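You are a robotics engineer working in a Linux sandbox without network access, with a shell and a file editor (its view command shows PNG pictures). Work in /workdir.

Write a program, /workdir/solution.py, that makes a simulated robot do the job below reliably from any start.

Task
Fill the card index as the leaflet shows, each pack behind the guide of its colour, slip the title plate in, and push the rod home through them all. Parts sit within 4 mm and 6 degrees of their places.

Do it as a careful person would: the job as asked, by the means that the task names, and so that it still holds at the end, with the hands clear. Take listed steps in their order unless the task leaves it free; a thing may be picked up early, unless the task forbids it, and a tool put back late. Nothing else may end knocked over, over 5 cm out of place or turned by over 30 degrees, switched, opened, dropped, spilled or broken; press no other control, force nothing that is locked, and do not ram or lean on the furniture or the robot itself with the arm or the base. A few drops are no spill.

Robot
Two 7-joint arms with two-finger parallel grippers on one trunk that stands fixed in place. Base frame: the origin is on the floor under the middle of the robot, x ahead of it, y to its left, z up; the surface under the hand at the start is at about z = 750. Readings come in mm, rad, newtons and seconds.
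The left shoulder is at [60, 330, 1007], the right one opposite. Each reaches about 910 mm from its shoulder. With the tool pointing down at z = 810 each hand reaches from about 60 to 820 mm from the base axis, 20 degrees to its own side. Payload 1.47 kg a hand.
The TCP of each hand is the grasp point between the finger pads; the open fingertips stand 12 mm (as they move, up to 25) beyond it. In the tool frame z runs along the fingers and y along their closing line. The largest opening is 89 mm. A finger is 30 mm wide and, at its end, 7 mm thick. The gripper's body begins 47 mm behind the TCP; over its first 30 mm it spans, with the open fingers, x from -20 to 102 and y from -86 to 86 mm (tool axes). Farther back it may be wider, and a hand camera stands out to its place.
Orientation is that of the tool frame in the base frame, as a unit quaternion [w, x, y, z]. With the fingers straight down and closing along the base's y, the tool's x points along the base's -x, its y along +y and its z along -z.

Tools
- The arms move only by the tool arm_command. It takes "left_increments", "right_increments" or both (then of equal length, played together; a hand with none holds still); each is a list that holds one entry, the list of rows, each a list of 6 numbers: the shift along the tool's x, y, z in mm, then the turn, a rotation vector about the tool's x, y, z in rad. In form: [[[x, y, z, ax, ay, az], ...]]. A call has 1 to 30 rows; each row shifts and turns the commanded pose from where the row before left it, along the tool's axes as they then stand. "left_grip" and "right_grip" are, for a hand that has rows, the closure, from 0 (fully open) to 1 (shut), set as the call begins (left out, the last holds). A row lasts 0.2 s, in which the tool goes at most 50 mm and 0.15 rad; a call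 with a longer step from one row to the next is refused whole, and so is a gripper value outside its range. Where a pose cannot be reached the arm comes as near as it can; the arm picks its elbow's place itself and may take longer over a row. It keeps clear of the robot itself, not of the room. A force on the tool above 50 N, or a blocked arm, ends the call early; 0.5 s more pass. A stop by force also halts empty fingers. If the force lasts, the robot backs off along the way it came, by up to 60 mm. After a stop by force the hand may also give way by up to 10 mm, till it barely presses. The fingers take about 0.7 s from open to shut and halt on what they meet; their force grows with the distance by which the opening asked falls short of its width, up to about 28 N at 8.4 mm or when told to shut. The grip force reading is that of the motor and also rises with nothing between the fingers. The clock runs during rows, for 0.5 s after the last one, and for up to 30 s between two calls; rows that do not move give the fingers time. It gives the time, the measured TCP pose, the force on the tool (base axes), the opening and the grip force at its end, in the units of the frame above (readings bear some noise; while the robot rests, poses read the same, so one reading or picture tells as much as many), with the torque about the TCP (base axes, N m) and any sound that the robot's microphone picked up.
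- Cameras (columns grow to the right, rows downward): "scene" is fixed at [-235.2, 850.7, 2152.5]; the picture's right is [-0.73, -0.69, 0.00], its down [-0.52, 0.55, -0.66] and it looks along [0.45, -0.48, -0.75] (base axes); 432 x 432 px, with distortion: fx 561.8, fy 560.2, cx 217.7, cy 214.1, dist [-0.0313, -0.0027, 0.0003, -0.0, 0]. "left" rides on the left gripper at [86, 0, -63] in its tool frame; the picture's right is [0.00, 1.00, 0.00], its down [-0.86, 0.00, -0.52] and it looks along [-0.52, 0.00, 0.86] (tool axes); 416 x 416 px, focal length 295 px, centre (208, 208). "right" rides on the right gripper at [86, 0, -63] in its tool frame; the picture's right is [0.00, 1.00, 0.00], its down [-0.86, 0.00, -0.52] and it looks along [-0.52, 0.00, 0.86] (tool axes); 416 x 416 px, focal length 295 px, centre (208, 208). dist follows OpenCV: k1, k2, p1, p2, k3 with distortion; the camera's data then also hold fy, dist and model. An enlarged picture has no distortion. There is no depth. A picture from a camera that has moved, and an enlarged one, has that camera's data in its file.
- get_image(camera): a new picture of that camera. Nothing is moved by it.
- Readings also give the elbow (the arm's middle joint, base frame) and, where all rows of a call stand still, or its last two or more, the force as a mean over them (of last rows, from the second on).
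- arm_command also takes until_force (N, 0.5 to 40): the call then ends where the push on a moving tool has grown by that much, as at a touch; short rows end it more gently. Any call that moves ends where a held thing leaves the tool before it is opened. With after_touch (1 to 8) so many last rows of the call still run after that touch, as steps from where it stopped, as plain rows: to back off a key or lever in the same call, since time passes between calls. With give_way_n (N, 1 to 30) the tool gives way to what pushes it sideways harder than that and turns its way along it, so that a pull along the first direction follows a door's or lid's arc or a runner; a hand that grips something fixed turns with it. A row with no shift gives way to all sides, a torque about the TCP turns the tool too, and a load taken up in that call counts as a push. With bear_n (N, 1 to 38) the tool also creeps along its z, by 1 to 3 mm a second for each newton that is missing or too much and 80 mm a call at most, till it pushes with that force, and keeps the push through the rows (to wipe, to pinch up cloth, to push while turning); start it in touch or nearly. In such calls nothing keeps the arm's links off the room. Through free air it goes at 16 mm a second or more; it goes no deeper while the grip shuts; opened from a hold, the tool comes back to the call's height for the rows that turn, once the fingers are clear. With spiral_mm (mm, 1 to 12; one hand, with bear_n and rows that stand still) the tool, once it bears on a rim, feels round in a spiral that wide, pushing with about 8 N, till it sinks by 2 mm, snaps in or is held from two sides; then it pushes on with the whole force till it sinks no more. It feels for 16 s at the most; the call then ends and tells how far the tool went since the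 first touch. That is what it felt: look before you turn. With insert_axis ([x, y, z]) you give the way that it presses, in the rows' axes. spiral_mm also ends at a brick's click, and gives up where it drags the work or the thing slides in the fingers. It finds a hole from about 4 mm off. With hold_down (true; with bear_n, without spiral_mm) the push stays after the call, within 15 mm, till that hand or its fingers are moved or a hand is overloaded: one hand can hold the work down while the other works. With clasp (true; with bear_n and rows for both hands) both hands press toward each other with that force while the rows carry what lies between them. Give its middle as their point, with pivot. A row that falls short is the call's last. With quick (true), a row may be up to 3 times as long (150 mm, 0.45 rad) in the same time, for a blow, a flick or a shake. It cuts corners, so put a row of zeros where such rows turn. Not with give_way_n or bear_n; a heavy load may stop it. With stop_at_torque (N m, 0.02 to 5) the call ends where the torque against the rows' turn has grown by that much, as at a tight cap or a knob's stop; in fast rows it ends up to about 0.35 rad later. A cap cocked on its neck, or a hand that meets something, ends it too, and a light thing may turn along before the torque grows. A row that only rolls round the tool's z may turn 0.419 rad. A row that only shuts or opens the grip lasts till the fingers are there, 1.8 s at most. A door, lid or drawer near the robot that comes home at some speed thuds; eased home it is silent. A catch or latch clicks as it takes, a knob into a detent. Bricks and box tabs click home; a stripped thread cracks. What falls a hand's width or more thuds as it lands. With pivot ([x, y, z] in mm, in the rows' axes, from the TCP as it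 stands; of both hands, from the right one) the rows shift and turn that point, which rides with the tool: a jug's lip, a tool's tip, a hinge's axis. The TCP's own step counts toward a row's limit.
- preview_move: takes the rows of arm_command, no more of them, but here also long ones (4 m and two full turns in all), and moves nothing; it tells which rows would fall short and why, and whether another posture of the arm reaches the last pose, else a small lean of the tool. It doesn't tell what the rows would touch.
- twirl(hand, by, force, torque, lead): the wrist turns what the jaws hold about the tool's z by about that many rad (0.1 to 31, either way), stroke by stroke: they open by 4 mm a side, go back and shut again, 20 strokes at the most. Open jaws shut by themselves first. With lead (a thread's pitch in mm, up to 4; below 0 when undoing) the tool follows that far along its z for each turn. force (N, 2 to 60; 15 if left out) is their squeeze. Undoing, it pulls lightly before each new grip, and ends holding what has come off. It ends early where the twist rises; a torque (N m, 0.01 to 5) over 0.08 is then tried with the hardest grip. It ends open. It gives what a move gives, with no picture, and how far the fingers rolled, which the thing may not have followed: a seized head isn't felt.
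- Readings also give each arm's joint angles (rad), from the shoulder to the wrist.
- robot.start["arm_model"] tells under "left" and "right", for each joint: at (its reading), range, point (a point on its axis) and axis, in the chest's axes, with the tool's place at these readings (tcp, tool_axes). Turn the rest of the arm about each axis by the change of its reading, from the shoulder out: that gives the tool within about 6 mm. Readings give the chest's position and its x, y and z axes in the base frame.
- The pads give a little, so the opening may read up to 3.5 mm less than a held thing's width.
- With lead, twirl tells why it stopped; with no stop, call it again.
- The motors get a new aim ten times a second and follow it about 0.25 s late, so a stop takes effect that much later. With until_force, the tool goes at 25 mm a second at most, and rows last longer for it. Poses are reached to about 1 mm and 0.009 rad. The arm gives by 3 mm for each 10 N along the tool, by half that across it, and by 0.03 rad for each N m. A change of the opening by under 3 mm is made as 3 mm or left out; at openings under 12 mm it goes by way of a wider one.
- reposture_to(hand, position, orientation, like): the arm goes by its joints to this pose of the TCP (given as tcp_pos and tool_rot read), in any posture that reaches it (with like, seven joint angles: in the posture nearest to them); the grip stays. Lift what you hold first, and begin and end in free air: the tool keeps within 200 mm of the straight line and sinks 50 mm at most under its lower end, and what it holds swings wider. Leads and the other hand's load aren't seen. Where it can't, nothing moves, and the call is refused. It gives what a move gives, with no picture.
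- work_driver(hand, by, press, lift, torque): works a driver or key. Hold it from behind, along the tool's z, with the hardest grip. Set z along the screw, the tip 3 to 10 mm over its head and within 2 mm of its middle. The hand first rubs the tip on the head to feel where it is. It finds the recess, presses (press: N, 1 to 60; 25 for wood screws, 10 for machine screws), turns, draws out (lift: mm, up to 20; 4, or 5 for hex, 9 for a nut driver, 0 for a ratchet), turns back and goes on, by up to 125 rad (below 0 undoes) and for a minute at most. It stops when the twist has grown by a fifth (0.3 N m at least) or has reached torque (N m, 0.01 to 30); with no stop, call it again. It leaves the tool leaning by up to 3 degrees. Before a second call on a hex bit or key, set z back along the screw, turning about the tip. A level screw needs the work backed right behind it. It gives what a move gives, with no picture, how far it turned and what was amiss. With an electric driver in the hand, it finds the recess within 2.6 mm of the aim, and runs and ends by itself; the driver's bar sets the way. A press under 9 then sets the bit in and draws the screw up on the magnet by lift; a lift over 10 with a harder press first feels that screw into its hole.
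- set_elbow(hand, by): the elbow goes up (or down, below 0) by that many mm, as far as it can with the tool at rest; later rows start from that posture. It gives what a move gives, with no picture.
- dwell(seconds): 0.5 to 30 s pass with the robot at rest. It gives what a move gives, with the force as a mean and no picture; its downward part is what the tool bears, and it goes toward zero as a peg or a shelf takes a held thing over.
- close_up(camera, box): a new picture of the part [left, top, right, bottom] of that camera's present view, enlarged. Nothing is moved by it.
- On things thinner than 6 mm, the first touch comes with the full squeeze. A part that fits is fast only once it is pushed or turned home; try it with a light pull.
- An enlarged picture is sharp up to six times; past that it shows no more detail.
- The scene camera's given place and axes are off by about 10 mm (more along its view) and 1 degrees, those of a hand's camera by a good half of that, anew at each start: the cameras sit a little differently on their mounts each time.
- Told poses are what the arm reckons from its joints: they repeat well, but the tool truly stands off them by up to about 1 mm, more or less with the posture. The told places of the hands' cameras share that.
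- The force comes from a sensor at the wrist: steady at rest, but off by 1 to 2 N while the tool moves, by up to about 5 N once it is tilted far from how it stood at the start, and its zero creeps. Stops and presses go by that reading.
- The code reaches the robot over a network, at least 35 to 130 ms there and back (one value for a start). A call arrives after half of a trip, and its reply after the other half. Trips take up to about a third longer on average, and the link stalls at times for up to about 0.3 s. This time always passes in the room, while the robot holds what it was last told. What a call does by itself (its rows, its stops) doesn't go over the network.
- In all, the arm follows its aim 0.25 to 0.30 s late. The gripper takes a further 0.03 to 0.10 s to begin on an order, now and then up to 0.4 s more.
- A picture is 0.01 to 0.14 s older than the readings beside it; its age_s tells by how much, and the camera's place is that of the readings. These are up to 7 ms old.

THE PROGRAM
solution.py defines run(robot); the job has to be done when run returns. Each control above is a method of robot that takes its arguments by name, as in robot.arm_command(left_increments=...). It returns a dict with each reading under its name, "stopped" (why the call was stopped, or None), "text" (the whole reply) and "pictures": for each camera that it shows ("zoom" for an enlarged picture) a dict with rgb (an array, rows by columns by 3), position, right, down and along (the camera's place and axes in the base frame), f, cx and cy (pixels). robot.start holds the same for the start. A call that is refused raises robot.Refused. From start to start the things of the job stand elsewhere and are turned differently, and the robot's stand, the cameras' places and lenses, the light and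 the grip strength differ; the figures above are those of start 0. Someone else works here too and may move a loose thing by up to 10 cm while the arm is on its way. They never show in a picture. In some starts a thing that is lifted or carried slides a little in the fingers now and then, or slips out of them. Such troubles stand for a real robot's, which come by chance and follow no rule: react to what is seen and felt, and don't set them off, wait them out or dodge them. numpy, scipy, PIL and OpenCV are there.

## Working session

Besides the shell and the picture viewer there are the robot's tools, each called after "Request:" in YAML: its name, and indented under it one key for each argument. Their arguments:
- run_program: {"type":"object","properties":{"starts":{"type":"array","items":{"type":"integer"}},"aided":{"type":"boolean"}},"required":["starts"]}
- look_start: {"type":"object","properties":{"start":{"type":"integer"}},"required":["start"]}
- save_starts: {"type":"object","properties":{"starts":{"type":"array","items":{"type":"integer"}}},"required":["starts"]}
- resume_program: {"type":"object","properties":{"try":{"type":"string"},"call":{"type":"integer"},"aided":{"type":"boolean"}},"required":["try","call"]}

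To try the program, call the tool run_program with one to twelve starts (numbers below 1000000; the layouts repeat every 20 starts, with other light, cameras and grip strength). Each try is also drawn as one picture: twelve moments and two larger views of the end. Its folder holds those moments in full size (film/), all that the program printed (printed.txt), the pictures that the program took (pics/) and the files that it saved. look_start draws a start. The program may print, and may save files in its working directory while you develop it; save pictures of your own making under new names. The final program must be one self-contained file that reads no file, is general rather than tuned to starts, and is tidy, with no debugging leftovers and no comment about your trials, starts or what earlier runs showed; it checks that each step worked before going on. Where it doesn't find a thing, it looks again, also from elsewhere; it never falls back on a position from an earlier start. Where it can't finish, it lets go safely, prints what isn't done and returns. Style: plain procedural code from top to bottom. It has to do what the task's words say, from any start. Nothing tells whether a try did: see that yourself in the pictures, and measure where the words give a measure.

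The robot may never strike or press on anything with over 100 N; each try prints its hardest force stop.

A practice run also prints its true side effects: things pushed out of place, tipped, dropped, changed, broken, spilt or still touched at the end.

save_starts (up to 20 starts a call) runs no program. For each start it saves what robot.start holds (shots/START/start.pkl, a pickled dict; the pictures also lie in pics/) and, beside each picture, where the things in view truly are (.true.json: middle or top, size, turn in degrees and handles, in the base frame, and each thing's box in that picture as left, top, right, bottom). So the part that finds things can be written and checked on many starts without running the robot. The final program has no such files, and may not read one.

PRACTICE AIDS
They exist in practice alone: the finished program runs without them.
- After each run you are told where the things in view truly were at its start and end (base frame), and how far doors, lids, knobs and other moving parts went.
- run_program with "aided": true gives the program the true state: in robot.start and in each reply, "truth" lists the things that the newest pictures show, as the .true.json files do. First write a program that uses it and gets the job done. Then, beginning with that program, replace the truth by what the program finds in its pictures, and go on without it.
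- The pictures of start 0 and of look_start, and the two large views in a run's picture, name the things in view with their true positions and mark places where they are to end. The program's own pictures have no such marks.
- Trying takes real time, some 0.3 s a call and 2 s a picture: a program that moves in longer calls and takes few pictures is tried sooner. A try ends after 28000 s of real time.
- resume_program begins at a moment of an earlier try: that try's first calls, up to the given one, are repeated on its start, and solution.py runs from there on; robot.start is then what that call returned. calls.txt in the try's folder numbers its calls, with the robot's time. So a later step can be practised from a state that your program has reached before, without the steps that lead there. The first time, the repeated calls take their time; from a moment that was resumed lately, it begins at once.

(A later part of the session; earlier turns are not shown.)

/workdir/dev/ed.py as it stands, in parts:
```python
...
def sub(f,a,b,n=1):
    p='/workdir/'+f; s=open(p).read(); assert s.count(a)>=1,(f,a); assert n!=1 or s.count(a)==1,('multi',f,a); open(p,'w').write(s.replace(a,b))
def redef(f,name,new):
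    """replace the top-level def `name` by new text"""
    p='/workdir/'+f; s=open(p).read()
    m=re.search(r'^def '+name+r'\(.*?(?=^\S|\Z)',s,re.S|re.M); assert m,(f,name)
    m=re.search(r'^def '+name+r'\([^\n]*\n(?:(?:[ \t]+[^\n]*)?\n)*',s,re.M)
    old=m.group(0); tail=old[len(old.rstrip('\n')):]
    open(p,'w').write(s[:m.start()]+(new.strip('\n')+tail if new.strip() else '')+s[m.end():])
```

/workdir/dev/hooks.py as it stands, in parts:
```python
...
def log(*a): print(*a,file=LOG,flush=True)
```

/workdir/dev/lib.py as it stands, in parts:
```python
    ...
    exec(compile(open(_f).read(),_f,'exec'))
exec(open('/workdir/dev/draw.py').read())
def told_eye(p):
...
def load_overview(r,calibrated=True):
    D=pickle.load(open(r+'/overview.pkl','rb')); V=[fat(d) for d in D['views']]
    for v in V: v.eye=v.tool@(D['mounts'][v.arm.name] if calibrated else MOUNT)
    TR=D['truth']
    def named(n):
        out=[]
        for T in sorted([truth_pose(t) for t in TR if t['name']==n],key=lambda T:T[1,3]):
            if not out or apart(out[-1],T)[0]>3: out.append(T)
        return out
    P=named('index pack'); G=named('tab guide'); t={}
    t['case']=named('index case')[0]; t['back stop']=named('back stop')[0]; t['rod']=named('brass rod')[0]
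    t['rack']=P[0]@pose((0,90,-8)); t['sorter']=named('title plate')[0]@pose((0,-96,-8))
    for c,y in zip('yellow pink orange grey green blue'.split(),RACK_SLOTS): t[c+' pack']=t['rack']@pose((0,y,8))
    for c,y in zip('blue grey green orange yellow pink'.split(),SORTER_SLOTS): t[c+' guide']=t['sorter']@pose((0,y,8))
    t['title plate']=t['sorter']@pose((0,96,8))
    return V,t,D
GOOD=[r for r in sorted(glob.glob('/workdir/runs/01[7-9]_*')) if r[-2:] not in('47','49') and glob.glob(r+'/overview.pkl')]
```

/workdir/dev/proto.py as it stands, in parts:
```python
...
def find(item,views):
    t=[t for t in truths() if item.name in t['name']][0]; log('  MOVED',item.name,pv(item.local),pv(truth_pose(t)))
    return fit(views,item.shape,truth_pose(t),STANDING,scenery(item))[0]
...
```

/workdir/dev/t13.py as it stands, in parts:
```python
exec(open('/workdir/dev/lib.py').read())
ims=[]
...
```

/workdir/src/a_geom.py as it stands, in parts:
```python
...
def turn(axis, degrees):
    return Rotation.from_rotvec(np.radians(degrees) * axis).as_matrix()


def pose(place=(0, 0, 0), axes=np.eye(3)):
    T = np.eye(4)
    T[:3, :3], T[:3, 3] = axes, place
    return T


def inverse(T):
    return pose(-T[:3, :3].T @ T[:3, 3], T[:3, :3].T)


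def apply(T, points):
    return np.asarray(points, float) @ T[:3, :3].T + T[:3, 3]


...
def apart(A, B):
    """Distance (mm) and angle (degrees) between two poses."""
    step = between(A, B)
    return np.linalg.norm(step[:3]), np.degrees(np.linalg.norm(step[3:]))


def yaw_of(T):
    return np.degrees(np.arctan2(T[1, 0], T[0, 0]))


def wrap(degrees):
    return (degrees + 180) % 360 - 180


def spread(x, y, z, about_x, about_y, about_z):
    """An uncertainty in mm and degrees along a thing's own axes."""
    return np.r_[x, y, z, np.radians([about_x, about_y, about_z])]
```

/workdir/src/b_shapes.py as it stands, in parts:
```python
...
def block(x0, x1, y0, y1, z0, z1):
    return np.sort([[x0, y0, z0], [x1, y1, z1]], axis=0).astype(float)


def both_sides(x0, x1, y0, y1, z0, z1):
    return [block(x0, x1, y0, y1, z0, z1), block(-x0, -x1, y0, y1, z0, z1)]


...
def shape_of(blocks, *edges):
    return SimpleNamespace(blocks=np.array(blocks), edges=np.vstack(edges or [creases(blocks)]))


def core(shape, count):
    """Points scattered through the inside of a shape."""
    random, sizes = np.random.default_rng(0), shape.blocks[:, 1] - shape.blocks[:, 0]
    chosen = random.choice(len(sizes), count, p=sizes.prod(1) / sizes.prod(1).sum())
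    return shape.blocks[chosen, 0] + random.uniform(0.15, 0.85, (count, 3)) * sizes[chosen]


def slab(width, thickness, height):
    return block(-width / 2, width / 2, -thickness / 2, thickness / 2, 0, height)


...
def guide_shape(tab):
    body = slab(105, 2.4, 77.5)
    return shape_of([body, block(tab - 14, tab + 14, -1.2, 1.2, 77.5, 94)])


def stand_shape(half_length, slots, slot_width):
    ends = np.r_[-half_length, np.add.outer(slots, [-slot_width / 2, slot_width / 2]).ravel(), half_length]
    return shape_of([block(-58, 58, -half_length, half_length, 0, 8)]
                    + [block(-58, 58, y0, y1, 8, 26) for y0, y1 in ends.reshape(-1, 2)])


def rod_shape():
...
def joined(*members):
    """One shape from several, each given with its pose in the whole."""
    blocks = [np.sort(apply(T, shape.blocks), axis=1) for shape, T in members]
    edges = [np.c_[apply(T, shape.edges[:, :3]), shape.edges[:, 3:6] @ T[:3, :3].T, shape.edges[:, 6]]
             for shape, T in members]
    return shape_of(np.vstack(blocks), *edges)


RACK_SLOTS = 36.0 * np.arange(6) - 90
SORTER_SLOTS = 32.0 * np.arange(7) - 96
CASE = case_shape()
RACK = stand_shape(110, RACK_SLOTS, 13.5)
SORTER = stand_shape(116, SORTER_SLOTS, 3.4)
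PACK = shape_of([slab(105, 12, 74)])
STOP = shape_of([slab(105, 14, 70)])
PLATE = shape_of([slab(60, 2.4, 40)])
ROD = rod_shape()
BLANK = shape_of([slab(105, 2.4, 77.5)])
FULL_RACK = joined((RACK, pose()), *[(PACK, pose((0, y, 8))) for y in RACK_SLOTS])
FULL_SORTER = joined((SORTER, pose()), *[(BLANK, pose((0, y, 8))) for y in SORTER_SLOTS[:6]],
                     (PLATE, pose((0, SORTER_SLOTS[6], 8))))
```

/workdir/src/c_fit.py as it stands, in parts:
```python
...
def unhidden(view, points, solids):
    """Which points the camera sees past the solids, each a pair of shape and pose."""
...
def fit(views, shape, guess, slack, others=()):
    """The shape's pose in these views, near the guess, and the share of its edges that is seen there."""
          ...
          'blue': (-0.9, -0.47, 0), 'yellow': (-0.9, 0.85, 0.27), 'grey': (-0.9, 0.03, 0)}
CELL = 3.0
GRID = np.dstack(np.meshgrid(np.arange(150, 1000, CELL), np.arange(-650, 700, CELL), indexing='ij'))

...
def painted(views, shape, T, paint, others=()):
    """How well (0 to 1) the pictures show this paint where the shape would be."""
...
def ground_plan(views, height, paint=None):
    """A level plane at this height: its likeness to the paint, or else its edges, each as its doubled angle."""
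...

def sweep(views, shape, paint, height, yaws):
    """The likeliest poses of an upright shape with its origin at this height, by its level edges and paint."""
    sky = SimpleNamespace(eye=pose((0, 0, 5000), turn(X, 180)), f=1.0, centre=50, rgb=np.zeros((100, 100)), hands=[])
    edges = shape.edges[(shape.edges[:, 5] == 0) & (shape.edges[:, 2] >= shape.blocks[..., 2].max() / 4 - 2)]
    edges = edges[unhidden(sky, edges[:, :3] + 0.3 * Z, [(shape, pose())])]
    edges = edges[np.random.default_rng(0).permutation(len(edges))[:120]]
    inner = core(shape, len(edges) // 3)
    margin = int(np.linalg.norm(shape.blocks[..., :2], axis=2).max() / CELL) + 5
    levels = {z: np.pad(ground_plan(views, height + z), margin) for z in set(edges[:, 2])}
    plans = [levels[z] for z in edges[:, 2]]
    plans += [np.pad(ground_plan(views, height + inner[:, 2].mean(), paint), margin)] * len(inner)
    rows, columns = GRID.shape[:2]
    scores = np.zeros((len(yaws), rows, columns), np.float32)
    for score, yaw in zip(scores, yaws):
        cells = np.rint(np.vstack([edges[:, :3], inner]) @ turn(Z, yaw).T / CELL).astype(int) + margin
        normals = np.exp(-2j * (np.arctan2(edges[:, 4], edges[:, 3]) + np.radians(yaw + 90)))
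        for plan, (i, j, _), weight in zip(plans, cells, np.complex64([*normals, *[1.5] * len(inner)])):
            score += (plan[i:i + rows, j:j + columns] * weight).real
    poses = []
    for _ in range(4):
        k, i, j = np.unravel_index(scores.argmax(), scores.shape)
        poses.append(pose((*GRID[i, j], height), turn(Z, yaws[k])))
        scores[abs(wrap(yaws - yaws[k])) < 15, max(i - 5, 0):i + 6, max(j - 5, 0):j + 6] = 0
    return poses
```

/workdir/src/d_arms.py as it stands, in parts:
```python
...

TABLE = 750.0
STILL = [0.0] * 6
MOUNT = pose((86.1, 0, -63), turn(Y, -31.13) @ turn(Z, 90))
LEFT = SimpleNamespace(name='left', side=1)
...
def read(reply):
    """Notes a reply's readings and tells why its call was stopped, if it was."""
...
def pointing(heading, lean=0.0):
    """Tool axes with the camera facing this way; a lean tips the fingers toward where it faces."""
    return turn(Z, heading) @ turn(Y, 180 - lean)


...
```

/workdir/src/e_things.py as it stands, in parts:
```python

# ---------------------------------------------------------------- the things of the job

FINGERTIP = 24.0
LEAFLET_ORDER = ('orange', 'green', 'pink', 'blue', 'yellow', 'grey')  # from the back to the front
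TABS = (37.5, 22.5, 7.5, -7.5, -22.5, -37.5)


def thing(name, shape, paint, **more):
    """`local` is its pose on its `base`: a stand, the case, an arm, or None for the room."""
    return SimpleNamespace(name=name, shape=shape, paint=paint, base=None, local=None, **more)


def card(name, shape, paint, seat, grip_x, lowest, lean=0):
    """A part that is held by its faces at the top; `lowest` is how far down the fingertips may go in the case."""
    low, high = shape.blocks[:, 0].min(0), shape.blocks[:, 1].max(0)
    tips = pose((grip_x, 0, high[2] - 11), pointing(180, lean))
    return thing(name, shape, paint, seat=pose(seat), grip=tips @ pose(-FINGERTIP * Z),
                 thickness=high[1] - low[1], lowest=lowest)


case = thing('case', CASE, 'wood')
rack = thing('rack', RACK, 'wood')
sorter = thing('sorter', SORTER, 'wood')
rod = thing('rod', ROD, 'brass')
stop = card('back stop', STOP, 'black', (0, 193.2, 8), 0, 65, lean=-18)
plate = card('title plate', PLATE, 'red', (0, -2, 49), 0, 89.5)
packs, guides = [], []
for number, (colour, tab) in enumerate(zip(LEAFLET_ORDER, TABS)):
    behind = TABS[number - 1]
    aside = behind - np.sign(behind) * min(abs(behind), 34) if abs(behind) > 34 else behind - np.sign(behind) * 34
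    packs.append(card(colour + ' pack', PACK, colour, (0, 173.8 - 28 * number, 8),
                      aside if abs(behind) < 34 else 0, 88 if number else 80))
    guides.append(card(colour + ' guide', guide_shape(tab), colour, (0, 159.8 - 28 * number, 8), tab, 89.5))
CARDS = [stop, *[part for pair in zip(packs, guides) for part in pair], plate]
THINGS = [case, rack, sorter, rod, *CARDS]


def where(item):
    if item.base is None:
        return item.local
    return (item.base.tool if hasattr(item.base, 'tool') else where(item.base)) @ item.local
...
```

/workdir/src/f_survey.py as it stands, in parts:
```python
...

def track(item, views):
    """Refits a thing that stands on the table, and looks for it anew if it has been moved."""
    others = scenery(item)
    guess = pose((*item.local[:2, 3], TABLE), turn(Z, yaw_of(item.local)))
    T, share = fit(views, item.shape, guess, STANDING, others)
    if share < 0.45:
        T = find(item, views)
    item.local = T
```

View /workdir/v/a.png

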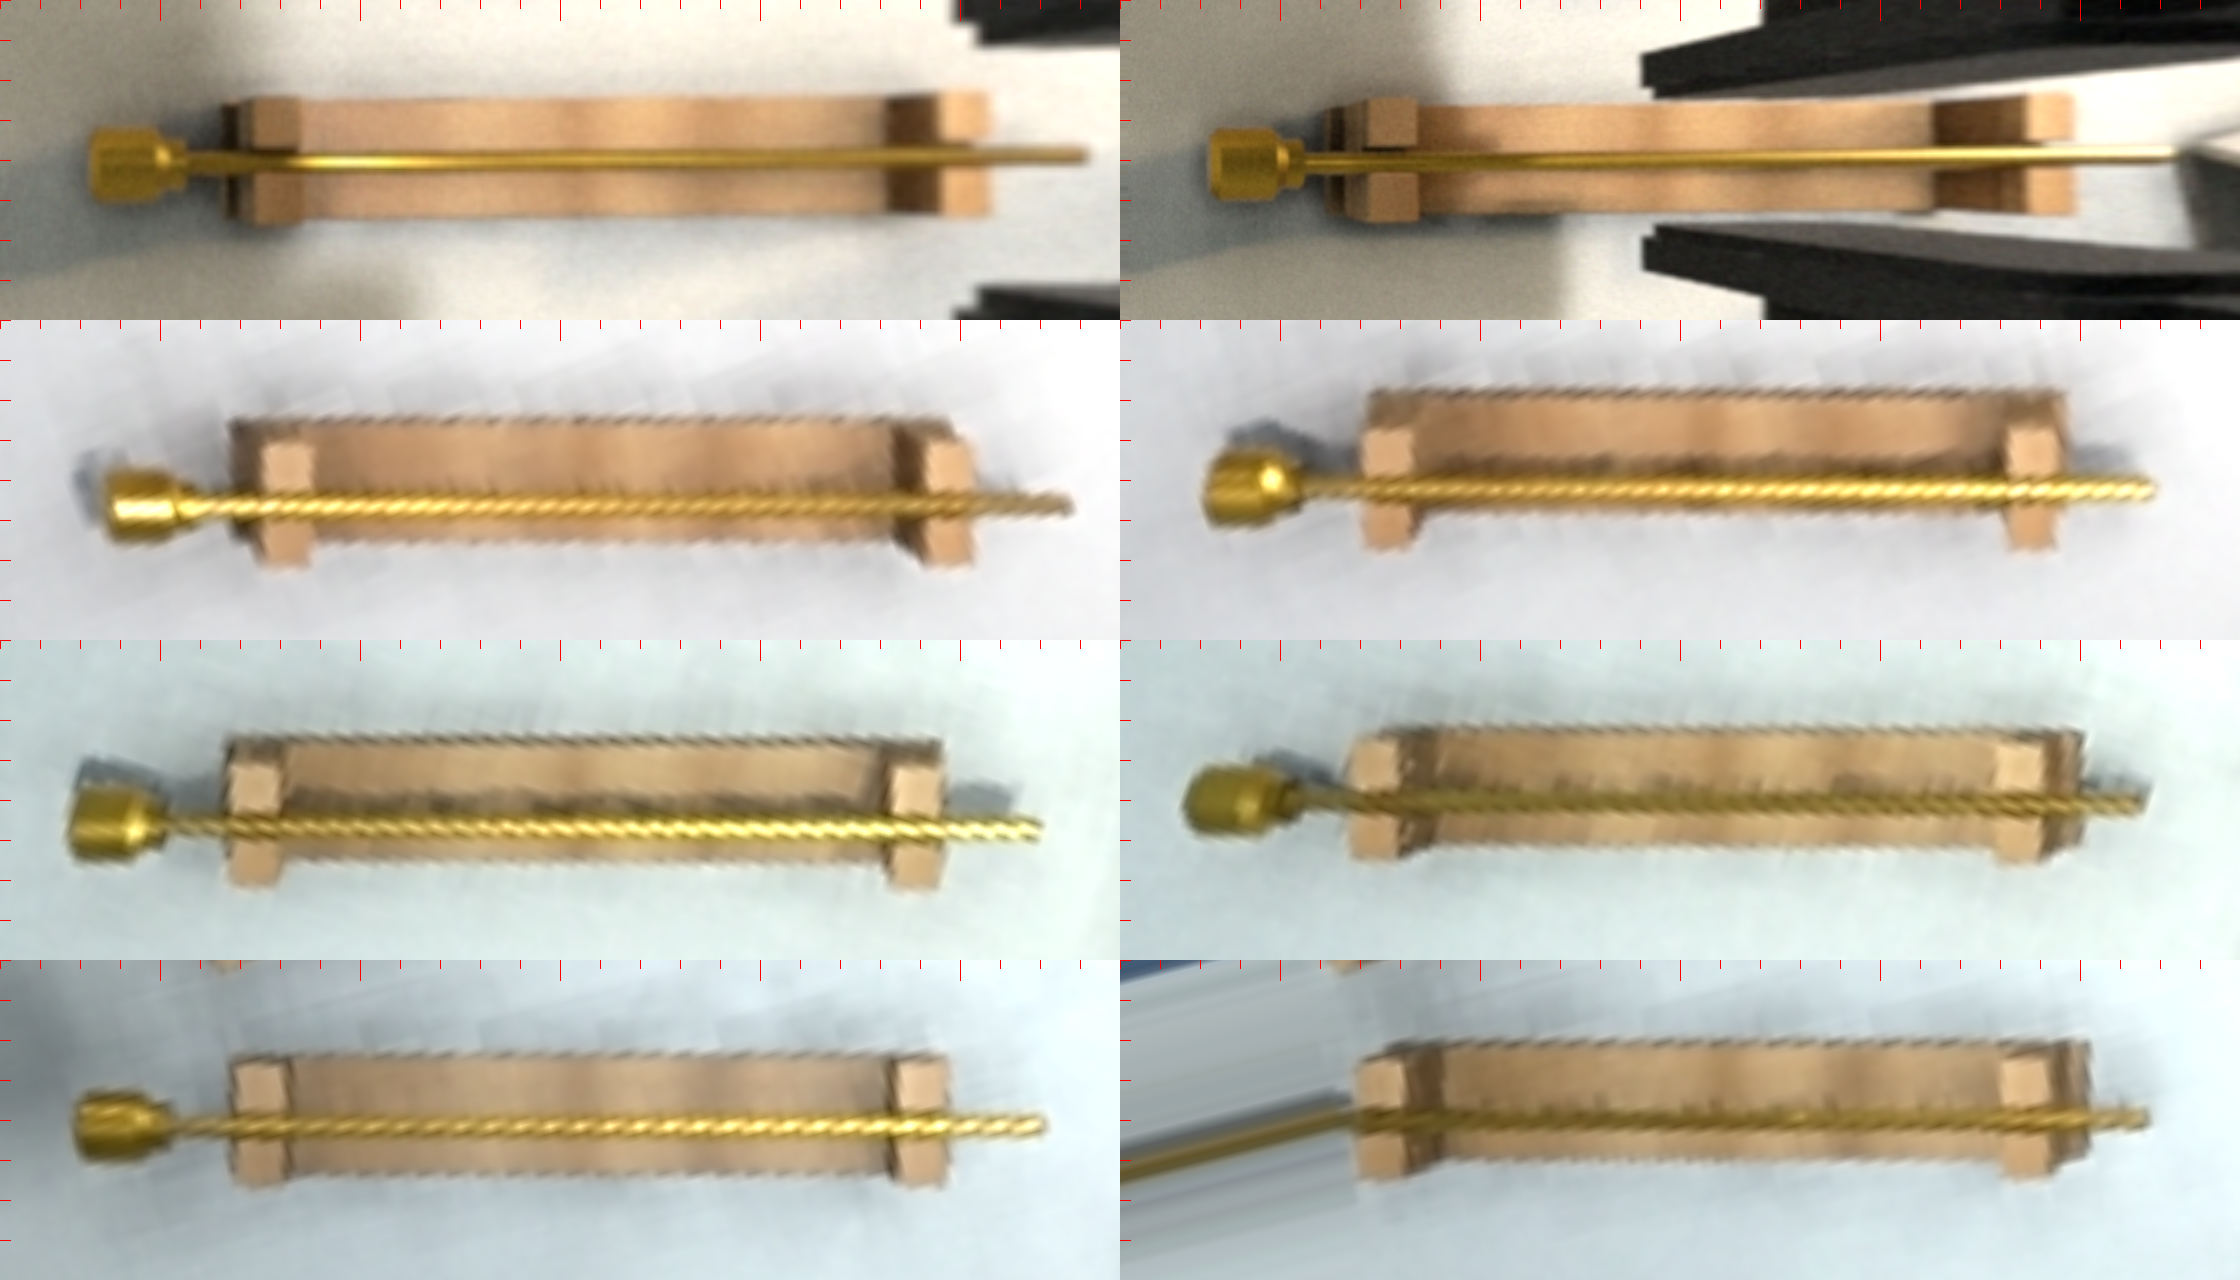

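```bash
cd /workdir && cat > /tmp/e2.py <<'E'
import sys; sys.path.insert(0,'/workdir/dev')
from ed import *
sub('src/b_shapes.py','''BLANK = shape_of([slab(105, 2.4, 77.5)])
FULL_RACK = joined((RACK, pose()), *[(PACK, pose((0, y, 8))) for y in RACK_SLOTS])
FULL_SORTER = joined((SORTER, pose()), *[(BLANK, pose((0, y, 8))) for y in SORTER_SLOTS[:6]],
                     (PLATE, pose((0, SORTER_SLOTS[6], 8))))
''','''CRADLE = shape_of([block(-15, 15, -90, 90, 0, 6), *both_sides(3, 15, -86, -74, 6, 23), *both_sides(3, 15, 74, 86, 6, 23)])
''')
sub('src/b_shapes.py','''RACK_SLOTS = 36.0 * np.arange(6) - 90
SORTER_SLOTS = 32.0 * np.arange(7) - 96
''','''RACK_SLOTS = [pose((0, 36 * k - 90, 8)) for k in range(6)]
SORTER_SLOTS = [pose((0, 32 * k - 96, 8)) for k in range(7)]
''')
redef('src/b_shapes.py','stand_shape','''
def stand_shape(half_length, slots, slot_width):
    sides = [slot[1, 3] + side * slot_width / 2 for slot in slots for side in (-1, 1)]
    ends = np.reshape([-half_length, *sides, half_length], (-1, 2))
    return shape_of([block(-58, 58, -half_length, half_length, 0, 8), *[block(-58, 58, *y, 8, 26) for y in ends]])
''')
sub('src/b_shapes.py','''def core(shape''','''def bounds(shape):
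    return np.array([shape.blocks[:, 0].min(0), shape.blocks[:, 1].max(0)])


def core(shape''')
s=open('src/c_fit.py').read(); i=s.index('def sweep(')
s=s[:i]+'''def sweep(views, shape, paint):
    """The likeliest poses of a shape that stands on the table, by its level edges and its paint, if any."""
    sky = SimpleNamespace(eye=pose((0, 0, 5000), turn(X, 180)), f=1.0, centre=50, rgb=np.zeros((100, 100)), hands=[])
    edges = shape.edges[(shape.edges[:, 5] == 0) & (shape.edges[:, 2] > 3)]
    edges = edges[unhidden(sky, edges[:, :3] + 0.3 * Z, [(shape, pose())])]
    edges = edges[np.random.default_rng(0).permutation(len(edges))[:120]]
    inner = core(shape, len(edges) // 4 if paint else 0)
    margin = int(np.linalg.norm(bounds(shape), axis=1).max() / CELL) + 5
    levels = {z: np.pad(ground_plan(views, TABLE + z), margin) for z in set(edges[:, 2].round())}
    plans = [levels[z] for z in edges[:, 2].round()]
    if paint:
        plans += [np.pad(ground_plan(views, TABLE + inner[:, 2].mean(), paint), margin)] * len(inner)
    rows, columns = GRID.shape[:2]
    yaws = np.arange(-180.0, 180, 3)
    scores = np.zeros((len(yaws), rows, columns), np.float32)
    for score, yaw in zip(scores, yaws):
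        cells = np.rint(np.vstack([edges[:, :3], inner]) @ turn(Z, yaw).T / CELL).astype(int) + margin
        normals = np.exp(-2j * (np.arctan2(edges[:, 4], edges[:, 3]) + np.radians(yaw + 90)))
        for plan, (i, j, _), weight in zip(plans, cells, np.complex64([*normals, *[1.5] * len(inner)])):
            score += (plan[i:i + rows, j:j + columns] * weight).real
    poses = []
    for _ in range(6):
        k, i, j = np.unravel_index(scores.argmax(), scores.shape)
        poses.append(pose((*GRID[i, j], TABLE), turn(Z, yaws[k])))
        scores[abs(wrap(yaws - yaws[k])) < 15, max(i - 5, 0):i + 6, max(j - 5, 0):j + 6] = 0
    return poses
'''
s=s.replace("CELL = 3.0\n","TABLE = 750.0\nCELL = 3.0\n")
open('src/c_fit.py','w').write(s)
sub('src/d_arms.py',"TABLE = 750.0\n","")
open('src/e_things.py','w').write('''

# ---------------------------------------------------------------- the things of the job

FINGERTIP = 24.0
COLOURS = ('orange', 'green', 'pink', 'blue', 'yellow', 'grey')  # as in the leaflet, from the back to the front
TABS = (37.5, 22.5, 7.5, -7.5, -22.5, -37.5)
PACK_GRIPS = (0, 3.5, -11.5, -26.5, 26.5, 11.5)  # clear of the tab behind


def thing(name, shape, paint, base=None, local=None, **more):
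    """`local` is its pose on its `base`: a stand, the case, an arm, or None for the room."""
    return SimpleNamespace(name=name, shape=shape, paint=paint, base=base, local=local, **more)


def card(name, shape, paint, base, local, seat, grip_x, lowest, lean=0):
    """A part that is held by its faces at the top; `lowest` is how far down the fingertips may go in the case."""
    _, thickness, height = np.ptp(bounds(shape), axis=0)
    grip = pose((grip_x, 0, height - 11), pointing(180, lean)) @ pose(-FINGERTIP * Z)
    return thing(name, shape, paint, base, local, seat=pose(seat), grip=grip, thickness=thickness, lowest=lowest)


case = thing('case', CASE, 'wood')
rack = thing('rack', RACK, None)
sorter = thing('sorter', SORTER, None)
cradle = thing('cradle', CRADLE, 'wood')
rod = thing('rod', ROD, 'brass', cradle, pose((0, -7, 20)))
stop = card('back stop', STOP, 'black', None, None, (0, 193.6, 8), 0, 65, lean=-18)
plate = card('title plate', PLATE, 'red', sorter, SORTER_SLOTS[6], (0, -1.7, 49), 0, 89.5)
packs = [card(f'{colour} pack', PACK, colour, rack, RACK_SLOTS[k], (0, 173.8 - 28 * k, 8), PACK_GRIPS[k], 88 if k else 80)
         for k, colour in enumerate(COLOURS)]
guides = [card(f'{colour} guide', guide_shape(tab), colour, sorter, SORTER_SLOTS[k], (0, 159.8 - 28 * k, 8), tab, 89.5)
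          for k, (colour, tab) in enumerate(zip(COLOURS, TABS))]
CARDS = [stop, *[part for pair in zip(packs, guides) for part in pair], plate]
THINGS = [case, rack, sorter, cradle, rod, *CARDS]


def where(item):
    """A thing's pose in the room, or None if it has not been found."""
    if item.base is None:
        return item.local
    base = item.base.tool if hasattr(item.base, 'tool') else where(item.base)
    return None if base is None else base @ item.local


def put(item, T, base=None):
    item.base, item.local = base, pose()
    item.local = T if base is None else inverse(where(item)) @ T


def riders(item):
    return [part for part in THINGS if part.base is item]


def loaded(item):
    return joined((item.shape, pose()), *[(part.shape, part.local) for part in riders(item)])


def scenery(*but):
    """Everything else that has been found, as solids that may hide an edge."""
    return [(item.shape, where(item)) for item in THINGS
            if where(item) is not None and not any(item is other for other in but)]


def corners(item):
    low, high = bounds(item.shape)
    return apply(where(item), [np.where(pick, high, low) for pick in np.ndindex(2, 2, 2)])


def upright(T, about=(0, 0, 0)):
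    """The pose stood upright about one of its points."""
    axes = turn(Z, yaw_of(T))
    return pose(apply(T, about) - axes @ about, axes)
''')
s=open('src/f_survey.py').read(); i=s.index('def track(')
s=s[:i]+'''def find(item, views, slack=spread(4, 4, 1, 0.2, 0.2, 2)):
    """The best pose for a thing, with what it carries, anywhere on the table, and how sure it is."""
    shape, others = loaded(item), scenery(item, *riders(item))
    middle = pose(bounds(item.shape).mean(0))
    half_turn = middle @ pose(axes=turn(Z, 180)) @ inverse(middle)
    mark = plate if plate.base is item else rod if rod.base is item else item
    guesses, found = sweep(views, shape, item.paint), []
    for guess in guesses + [T @ half_turn for T in guesses[:3]]:
        if item in (rack, stop) and abs(yaw_of(guess)) > 90:
            guess = guess @ half_turn
        T, share = fit(views, shape, guess, slack, others)
        if mark.paint:
            share *= 0.5 + min(painted(views, mark.shape, T if mark is item else T @ mark.local, mark.paint, others), 0.5)
        found.append((T, share))
    return max(found, key=lambda option: option[1])


def sort_out(parts, views):
    """Tells by their colours which part stands in which slot of a stand."""
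    slots = [(part.local, where(part), scenery(part)) for part in parts]
    match = np.array([[painted(views, part.shape, T, part.paint, others) for _, T, others in slots] for part in parts])
    rows, columns = linear_sum_assignment(np.log(match + 0.01), maximize=True)
    for part, column in zip(parts, columns):
        part.local = slots[column][0]
    return match[rows, columns].min(), match


'''+s[i:]
open('src/f_survey.py','w').write(s)
sub('dev/lib.py',"t[c+' pack']=t['rack']@pose((0,y,8))","t[c+' pack']=t['rack']@y")
sub('dev/lib.py',"t[c+' guide']=t['sorter']@pose((0,y,8))","t[c+' guide']=t['sorter']@y; t['cradle']=t['rod']@pose((0,7,-20))")
sub('src/e_things.py','''def thing(name, shape, paint, base=None, local=None, **more):
    """`local` is its pose on its `base`: a stand, the case, an arm, or None for the room."""
    return SimpleNamespace(name=name,''','''def thing(name, shape, paint, base=None, local=None, **more):
    """`local` is its pose on its `base`: a stand, the case, an arm, or None for the room."""
    return SimpleNamespace(name=name,''')
sub('src/f_survey.py',"if item in (rack, stop) and","if (item is rack or item is stop) and")
E
python3 /tmp/e2.py; cat > dev/t12.py <<'E'
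exec(open('/workdir/dev/lib.py').read())
import itertools
for r in (GOOD+sorted(glob.glob('/workdir/runs/019_start4[79]')))[int(sys.argv[1])::2]:
    U,t,D=load_overview(r,False); V=load_overview(r)[0]; out=[r[-11:]]; t0=time.time()
    for it in (case,rack,sorter,cradle,stop): it.local=None
    for k in range(6): packs[k].local=RACK_SLOTS[k]; guides[k].local=SORTER_SLOTS[k]
    for vs in (U[:2],U[2:]):
        T,q=find(case,vs,spread(5,5,5,.6,.6,2)); out.append('case %.2f(%.0f,%.0f)'%(q,*apart(T,t['case'])))
    case.local=t['case']
    if r[-2:] not in('47','49'):
        for it in (rack,sorter,cradle,stop):
            it.local,q=find(it,V); out.append(it.name+' %.2f(%.0f,%.0f)'%(q,*apart(it.local,t[it.name])))
        for parts in (packs,guides):
            m,M=sort_out(parts,V); L=np.log(M+.01); s=sorted(L[range(6),p].sum() for p in itertools.permutations(range(6)))
            out.append('ok=%s min %.2f margin %.2f'%(all(apart(where(p),t[p.name])[0]<8 for p in parts),m,s[-1]-s[-2]))
    print(*out,'%.0fs'%(time.time()-t0),flush=True)
E
export OMP_NUM_THREADS=1 OPENBLAS_NUM_THREADS=1; timeout 570 python3 dev/t12.py 0 > /tmp/o1.txt & timeout 570 python3 dev/t12.py 1 > /tmp/o2.txt; wait; cat /tmp/o1.txt /tmp/o2.txt
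```

```text
017_start22 case 0.73(6,1) case 0.67(10,1) rack 0.72(1,0) sorter 0.53(1,0) cradle 0.58(1,0) back stop 0.68(1,0) ok=True min 0.45 margin 3.51 ok=True min 0.24 margin 1.57 27s
018_start25 case 0.72(8,1) case 0.71(6,0) rack 0.65(2,0) sorter 0.41(2,0) cradle 0.59(4,0) back stop 0.65(1,0) ok=True min 0.42 margin 3.39 ok=True min 0.45 margin 2.13 28s
019_start41 case 0.83(16,1) case 0.82(8,0) rack 0.82(1,0) sorter 0.53(1,0) cradle 0.69(1,0) back stop 0.80(1,0) ok=True min 0.51 margin 3.47 ok=True min 0.53 margin 2.30 28s
019_start46 case 0.64(12,1) case 0.54(16,1) rack 0.60(1,0) sorter 0.40(1,0) cradle 0.65(2,0) back stop 0.60(1,0) ok=True min 0.52 margin 3.73 ok=True min 0.49 margin 2.18 28s
019_start50 case 0.78(17,1) case 0.63(17,1) rack 0.64(1,0) sorter 0.62(1,0) cradle 0.56(1,0) back stop 0.77(230,29) ok=True min 0.50 margin 4.03 ok=True min 0.49 margin 2.44 27s
019_start49 case 0.70(16,1) case 0.78(8,1) 9s
018_start23 case 0.58(7,1) case 0.75(11,1) rack 0.68(2,0) sorter 0.41(1,0) cradle 0.57(1,1) back stop 0.64(2,1) ok=True min 0.47 margin 3.56 ok=True min 0.40 margin 1.85 28s
019_start40 case 0.81(7,1) case 0.85(17,0) rack 0.81(1,0) sorter 0.60(2,1) cradle 0.61(1,0) back stop 0.84(176,36) ok=True min 0.49 margin 3.80 ok=True min 0.54 margin 1.95 28s
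019_start44 case 0.73(11,0) case 0.75(9,1) rack 0.62(2,1) sorter 0.55(0,0) cradle 0.75(2,0) back stop 0.65(2,1) ok=True min 0.40 margin 3.96 ok=True min 0.45 margin 2.49 28s
019_start48 case 0.65(16,1) case 0.81(6,0) rack 0.84(2,0) sorter 0.40(1,1) cradle 0.70(1,0) back stop 0.87(1,0) ok=True min 0.21 margin 3.34 ok=True min 0.19 margin 1.32 28s
019_start47 case 0.82(9,1) case 0.76(13,1) 9s
```

```bash
cd /workdir && grep -B3 -A4 MOVED runs/018_start25/log.txt runs/017_start22/log.txt | cut -c1-200; for r in 018_start23 018_start25; do grep "fit.* case" runs/$r/log.txt | awk '{print $4,$5}' | sort | uniq -c | tr '\n' ';'; echo; done; sed -n 1,45p runs/018_start25/log.txt | cut -c1-150
```

```text
runs/018_start25/log.txt-  jaws 64.5 left 36 36.9 0.1 F [ 0.5  0.2 -0.1]
runs/018_start25/log.txt-  fit 009 case l 0.84 d [-0.07  0.5   0.07  0.11  0.07 -0.13] at [600.25 158.21 750.07   0.11   0.07 161.31]
runs/018_start25/log.txt-  fit 010 case l 0.19 d [ 0.91  1.91  0.05 -0.    0.01 -0.2 ] at [598.78 156.7  750.05  -0.     0.01 161.11]
runs/018_start25/log.txt:  MOVED case [600.25 158.21 750.07   0.11   0.07 161.31] [648.14  83.91 750.     0.     0.   162.  ]
runs/018_start25/log.txt-  fit 011 case l 0.8 d [-1.35  1.9   0.13  0.1   0.01 -0.34] at [648.84  81.69 750.13   0.1    0.01 161.66]
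runs/018_start25/log.txt-  settle left 4.2 [0.09 0.3  0.57] 0.33 F [ 0.6  0.1 -0.1] w 36.9 j3 0.058
runs/018_start25/log.txt-  glide 76.1 left {'pace': 4, 'until_force': 5} miss [0.07 0.2  0.43 0.12 0.23 0.21] F [0.7 0.1 0.3] w 36.9 False
runs/018_start25/log.txt-  jaws 77.6 left 0 13.5 28.3 F [0.5 0.1 0.6]
--
runs/017_start22/log.txt-  jaws 65.5 left 36 36.9 0.1 F [-0.2  0.2  0.3]
runs/017_start22/log.txt-  fit 009 case l 0.79 d [-0.42  0.53  0.61  0.12  0.13 -0.01] at [660.1  112.64 750.61   0.12   0.13 116.92]
runs/017_start22/log.txt-  fit 010 case l 0.17 d [ 1.92 -1.41  0.2  -0.02  0.04  0.62] at [660.49 114.99 750.8    0.11   0.16 117.53]
runs/017_start22/log.txt:  MOVED case [660.1  112.64 750.61   0.12   0.13 116.92] [740.66 118.22 750.     0.     0.   117.  ]
runs/017_start22/log.txt-  fit 011 case l 0.76 d [-0.75  0.67  0.67  0.12 -0.02 -0.46] at [740.4  117.24 750.67   0.12  -0.02 116.54]
runs/017_start22/log.txt-  settle left 5.7 [-0.27 -0.11  0.13] 0.26 F [0.1 0.  0. ] w 36.9 j3 0.024
runs/017_start22/log.txt-  glide 78.7 left {'pace': 4, 'until_force': 5} miss [-0.16  0.47  0.57  0.08 -0.33  0.19] F [-0.1  0.1  0.3] w 36.9 False
runs/017_start22/log.txt-  jaws 80.1 left 0 13.7 27.7 F [ 0.3 -0.1  0.3]
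      1 l 0.66;      1 l 0.71;      1 l 0.72;      1 l 0.73;      2 l 0.74;      2 l 0.75;      6 l 0.76;      5 l 0.77;      7 l 0.78;      4 l 0.79;      1 l 0.8;      5 l 0.81;      2 l 0.82;      2 l 0.83;      1 l 0.84;      2 l 0.85;      1 l 0.86;      2 r 0.0;      2 r 0.58;      1 r 0.62;      2 r 0.63;      4 r 0.64;      7 r 0.65;      4 r 0.66;      7 r 0.67;      3 r 0.68;      2 r 0.69;      5 r 0.7;      3 r 0.71;      1 r 0.73;      1 r 0.74;
      1 l 0.19;      1 l 0.75;      2 l 0.76;      2 l 0.77;      2 l 0.78;      1 l 0.8;      2 l 0.82;      1 l 0.84;      2 l 0.85;      2 r 0.7;      1 r 0.71;      1 r 0.72;      2 r 0.73;      1 r 0.74;      1 r 0.77;      1 r 0.78;      1 r 0.8;      2 r 0.81;
  fit 001 case r 0.73 d [ 2.11  9.12  2.85  0.8  -0.37 -0.61] at [594.32 151.89 752.85   0.8   -0.36 161.39]
  fit 002 case r 0.81 d [-3.78  4.81  5.32  0.67  0.16 -0.68] at [601.25 154.17 755.32   0.67   0.17 161.32]
  fit 003 case r 0.78 d [-1.92 -2.51  7.49 -0.16  0.59 -0.33] at [601.74 161.7  757.49  -0.16   0.59 161.67]
  fit 004 case r 0.8 d [ 5.17 -3.74  4.27 -0.33  0.08 -0.2 ] at [595.38 165.07 754.27  -0.33   0.08 161.8 ]
mount [ 0.52  0.07  7.12 -0.3  -0.77  0.16] [599.14 158.3  750.     0.     0.   161.07]
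  fit 005 case l 0.85 d [ 1.18 -0.33 -3.13  0.16  0.35  1.  ] at [598.13 158.99 746.87   0.16   0.35 162.07]
  fit 006 case l 0.77 d [-0.04  1.47 -2.58  0.36  0.22  1.11] at [598.71 156.89 747.42   0.36   0.22 162.18]
  fit 007 case l 0.78 d [-1.65 -0.   -1.74  0.12 -0.31  1.09] at [600.71 157.76 748.26   0.12  -0.31 162.16]
  fit 008 case l 0.85 d [-2.16 -2.35 -1.17  0.19  0.12  1.05] at [601.95 159.82 748.83   0.19   0.12 162.12]
mount [-0.33  2.43 -0.95  0.06 -0.26  0.69] [600.35 158.7  750.     0.     0.   161.44]
== case call 45 t 60.1
  jaws 64.5 left 36 36.9 0.1 F [ 0.5  0.2 -0.1]
  fit 009 case l 0.84 d [-0.07  0.5   0.07  0.11  0.07 -0.13] at [600.25 158.21 750.07   0.11   0.07 161.31]
  fit 010 case l 0.19 d [ 0.91  1.91  0.05 -0.    0.01 -0.2 ] at [598.78 156.7  750.05  -0.     0.01 161.11]
  MOVED case [600.25 158.21 750.07   0.11   0.07 161.31] [648.14  83.91 750.     0.     0.   162.  ]
  fit 011 case l 0.8 d [-1.35  1.9   0.13  0.1   0.01 -0.34] at [648.84  81.69 750.13   0.1    0.01 161.66]
  settle left 4.2 [0.09 0.3  0.57] 0.33 F [ 0.6  0.1 -0.1] w 36.9 j3 0.058
  glide 76.1 left {'pace': 4, 'until_force': 5} miss [0.07 0.2  0.43 0.12 0.23 0.21] F [0.7 0.1 0.3] w 36.9 False
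  jaws 77.6 left 0 13.5 28.3 F [0.5 0.1 0.6]
  glide 88.6 left {'pace': 2, 'until_force': 7} miss [-0.1   0.3  -1.1   0.11  0.   -0.23] F [ 0.5 -0.6 -2.9] w 13.5 False
  jaws 90.0 left 36 36.4 0.1 F [0.6 0.4 0. ]
  fit 012 case l 0.77 d [-0.34 -0.59 -0.07 -0.07 -0.02  0.08] at [379.41 -23.66 749.93  -0.07  -0.02 -89.92]
== back stop call 68 t 95.4
  jaws 101.8 right 89 88.9 0.1 F [-0.3 -0.2 -0.7]
  jaws 103.8 left 28.0 28.3 0.1 F [ 0.1 -0.1  0.2]
  fit 013 back stop l 0.77 d [ 0.96 -0.23 -0.11  0.02  0.02 -0.16] at [646.73 251.33 749.89   0.02   0.02 -29.16]
  fit 014 back stop l 0.75 d [-0.51  0.05  0.01  0.    0.06  0.02] at [646.31 251.62 749.9    0.02   0.08 -29.14]
  settle left 1.1 [ 0.03 -0.01 -0.01] 0.12 F [0.7 0.  0. ] w 28.3 j3 0.038
  glide 111.3 left {'pace': 3, 'until_force': 4} miss [-0.13 -0.34  0.93 -0.04  0.08 -0.06] F [ 0.5 -0.4  0.3] w 28.3 False
  jaws 112.5 left 0 14.0 27.6 F [ 0.6 -0.2  0.1]
  fit 015 case l 0.82 d [-0.23 -0.13 -0.01  0.1   0.01 -0.39] at [379.28 -23.43 749.99   0.1    0.01 -90.31]
  fit 016 case r 0.7 d [ 0.41 -1.5  -0.33 -0.28  0.2  -0.02] at [377.77 -23.83 749.65  -0.18   0.21 -90.33]
  fit 017 back stop lr 0.68 d [ 0.45  0.78  1.64  0.41  0.25 -0.18] at [572.27 -24.67 871.64   0.34   0.11 -90.27]
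  glide 125.7 left {'pace': 5, 'until_force': 5} miss [-0.67 -0.21 -0.08  0.36 -0.11 -0.09] F [ 0.6  0.2 -0.5] w 14.0 False
  fit 018 case l 0.82 d [ 0.25 -0.04  0.4   0.06  0.03  0.18] at [379.24 -23.68 750.4    0.06   0.03 -90.13]
  fit 019 case r 0.7 d [ 0.16 -1.5  -0.58 -0.15  0.18 -0.18] at [377.75 -23.84 749.82  -0.09   0.21 -90.31]
  fit 020 back stop lr 0.72 d [-0.12 -0.16 -0.59  0.05  0.04  0.13] at [573.02 -23.64 818.45   0.39   0.14 -90.14]
  settle left 3.0 [-0.46 -0.06  0.37] 0.32 F [ 0.4  0.1 -0.4] w 14.0 j3 0.321
  glide 133.1 left {'pace': 2, 'until_force': 5} miss [-0.15  0.27  0.51  0.06  0.19 -0.  ] F [ 0.5  0.2 -0.2] w 14.0 False
  glide 136.1 left {'pace': 4, 'until_force': 7} miss [-0.06  0.17  0.23 -0.23 -0.05  0.28] F [0.4 0.5 0.9] w 14.0 False
  jaws 137.4 left 23.0 23.7 0.1 F [0.5 0.5 1.1]
  fit 021 case r 0.74 d [-0.52 -2.99 -0.45 -0.13  0.2  -0.49] at [376.25 -23.16 749.95  -0.07   0.23 -90.62]
  fit 022 back stop r 0.79 d [-0.59  0.03 -0.55 -0.01  0.   -0.  ] at [572.46 -23.54 758.05   0.05   0.03 -90.13]
== orange pack call 106 t 146.8
  jaws 151.8 right 89 88.9 0.0 F [-0.2 -0.7 -0.7]
```

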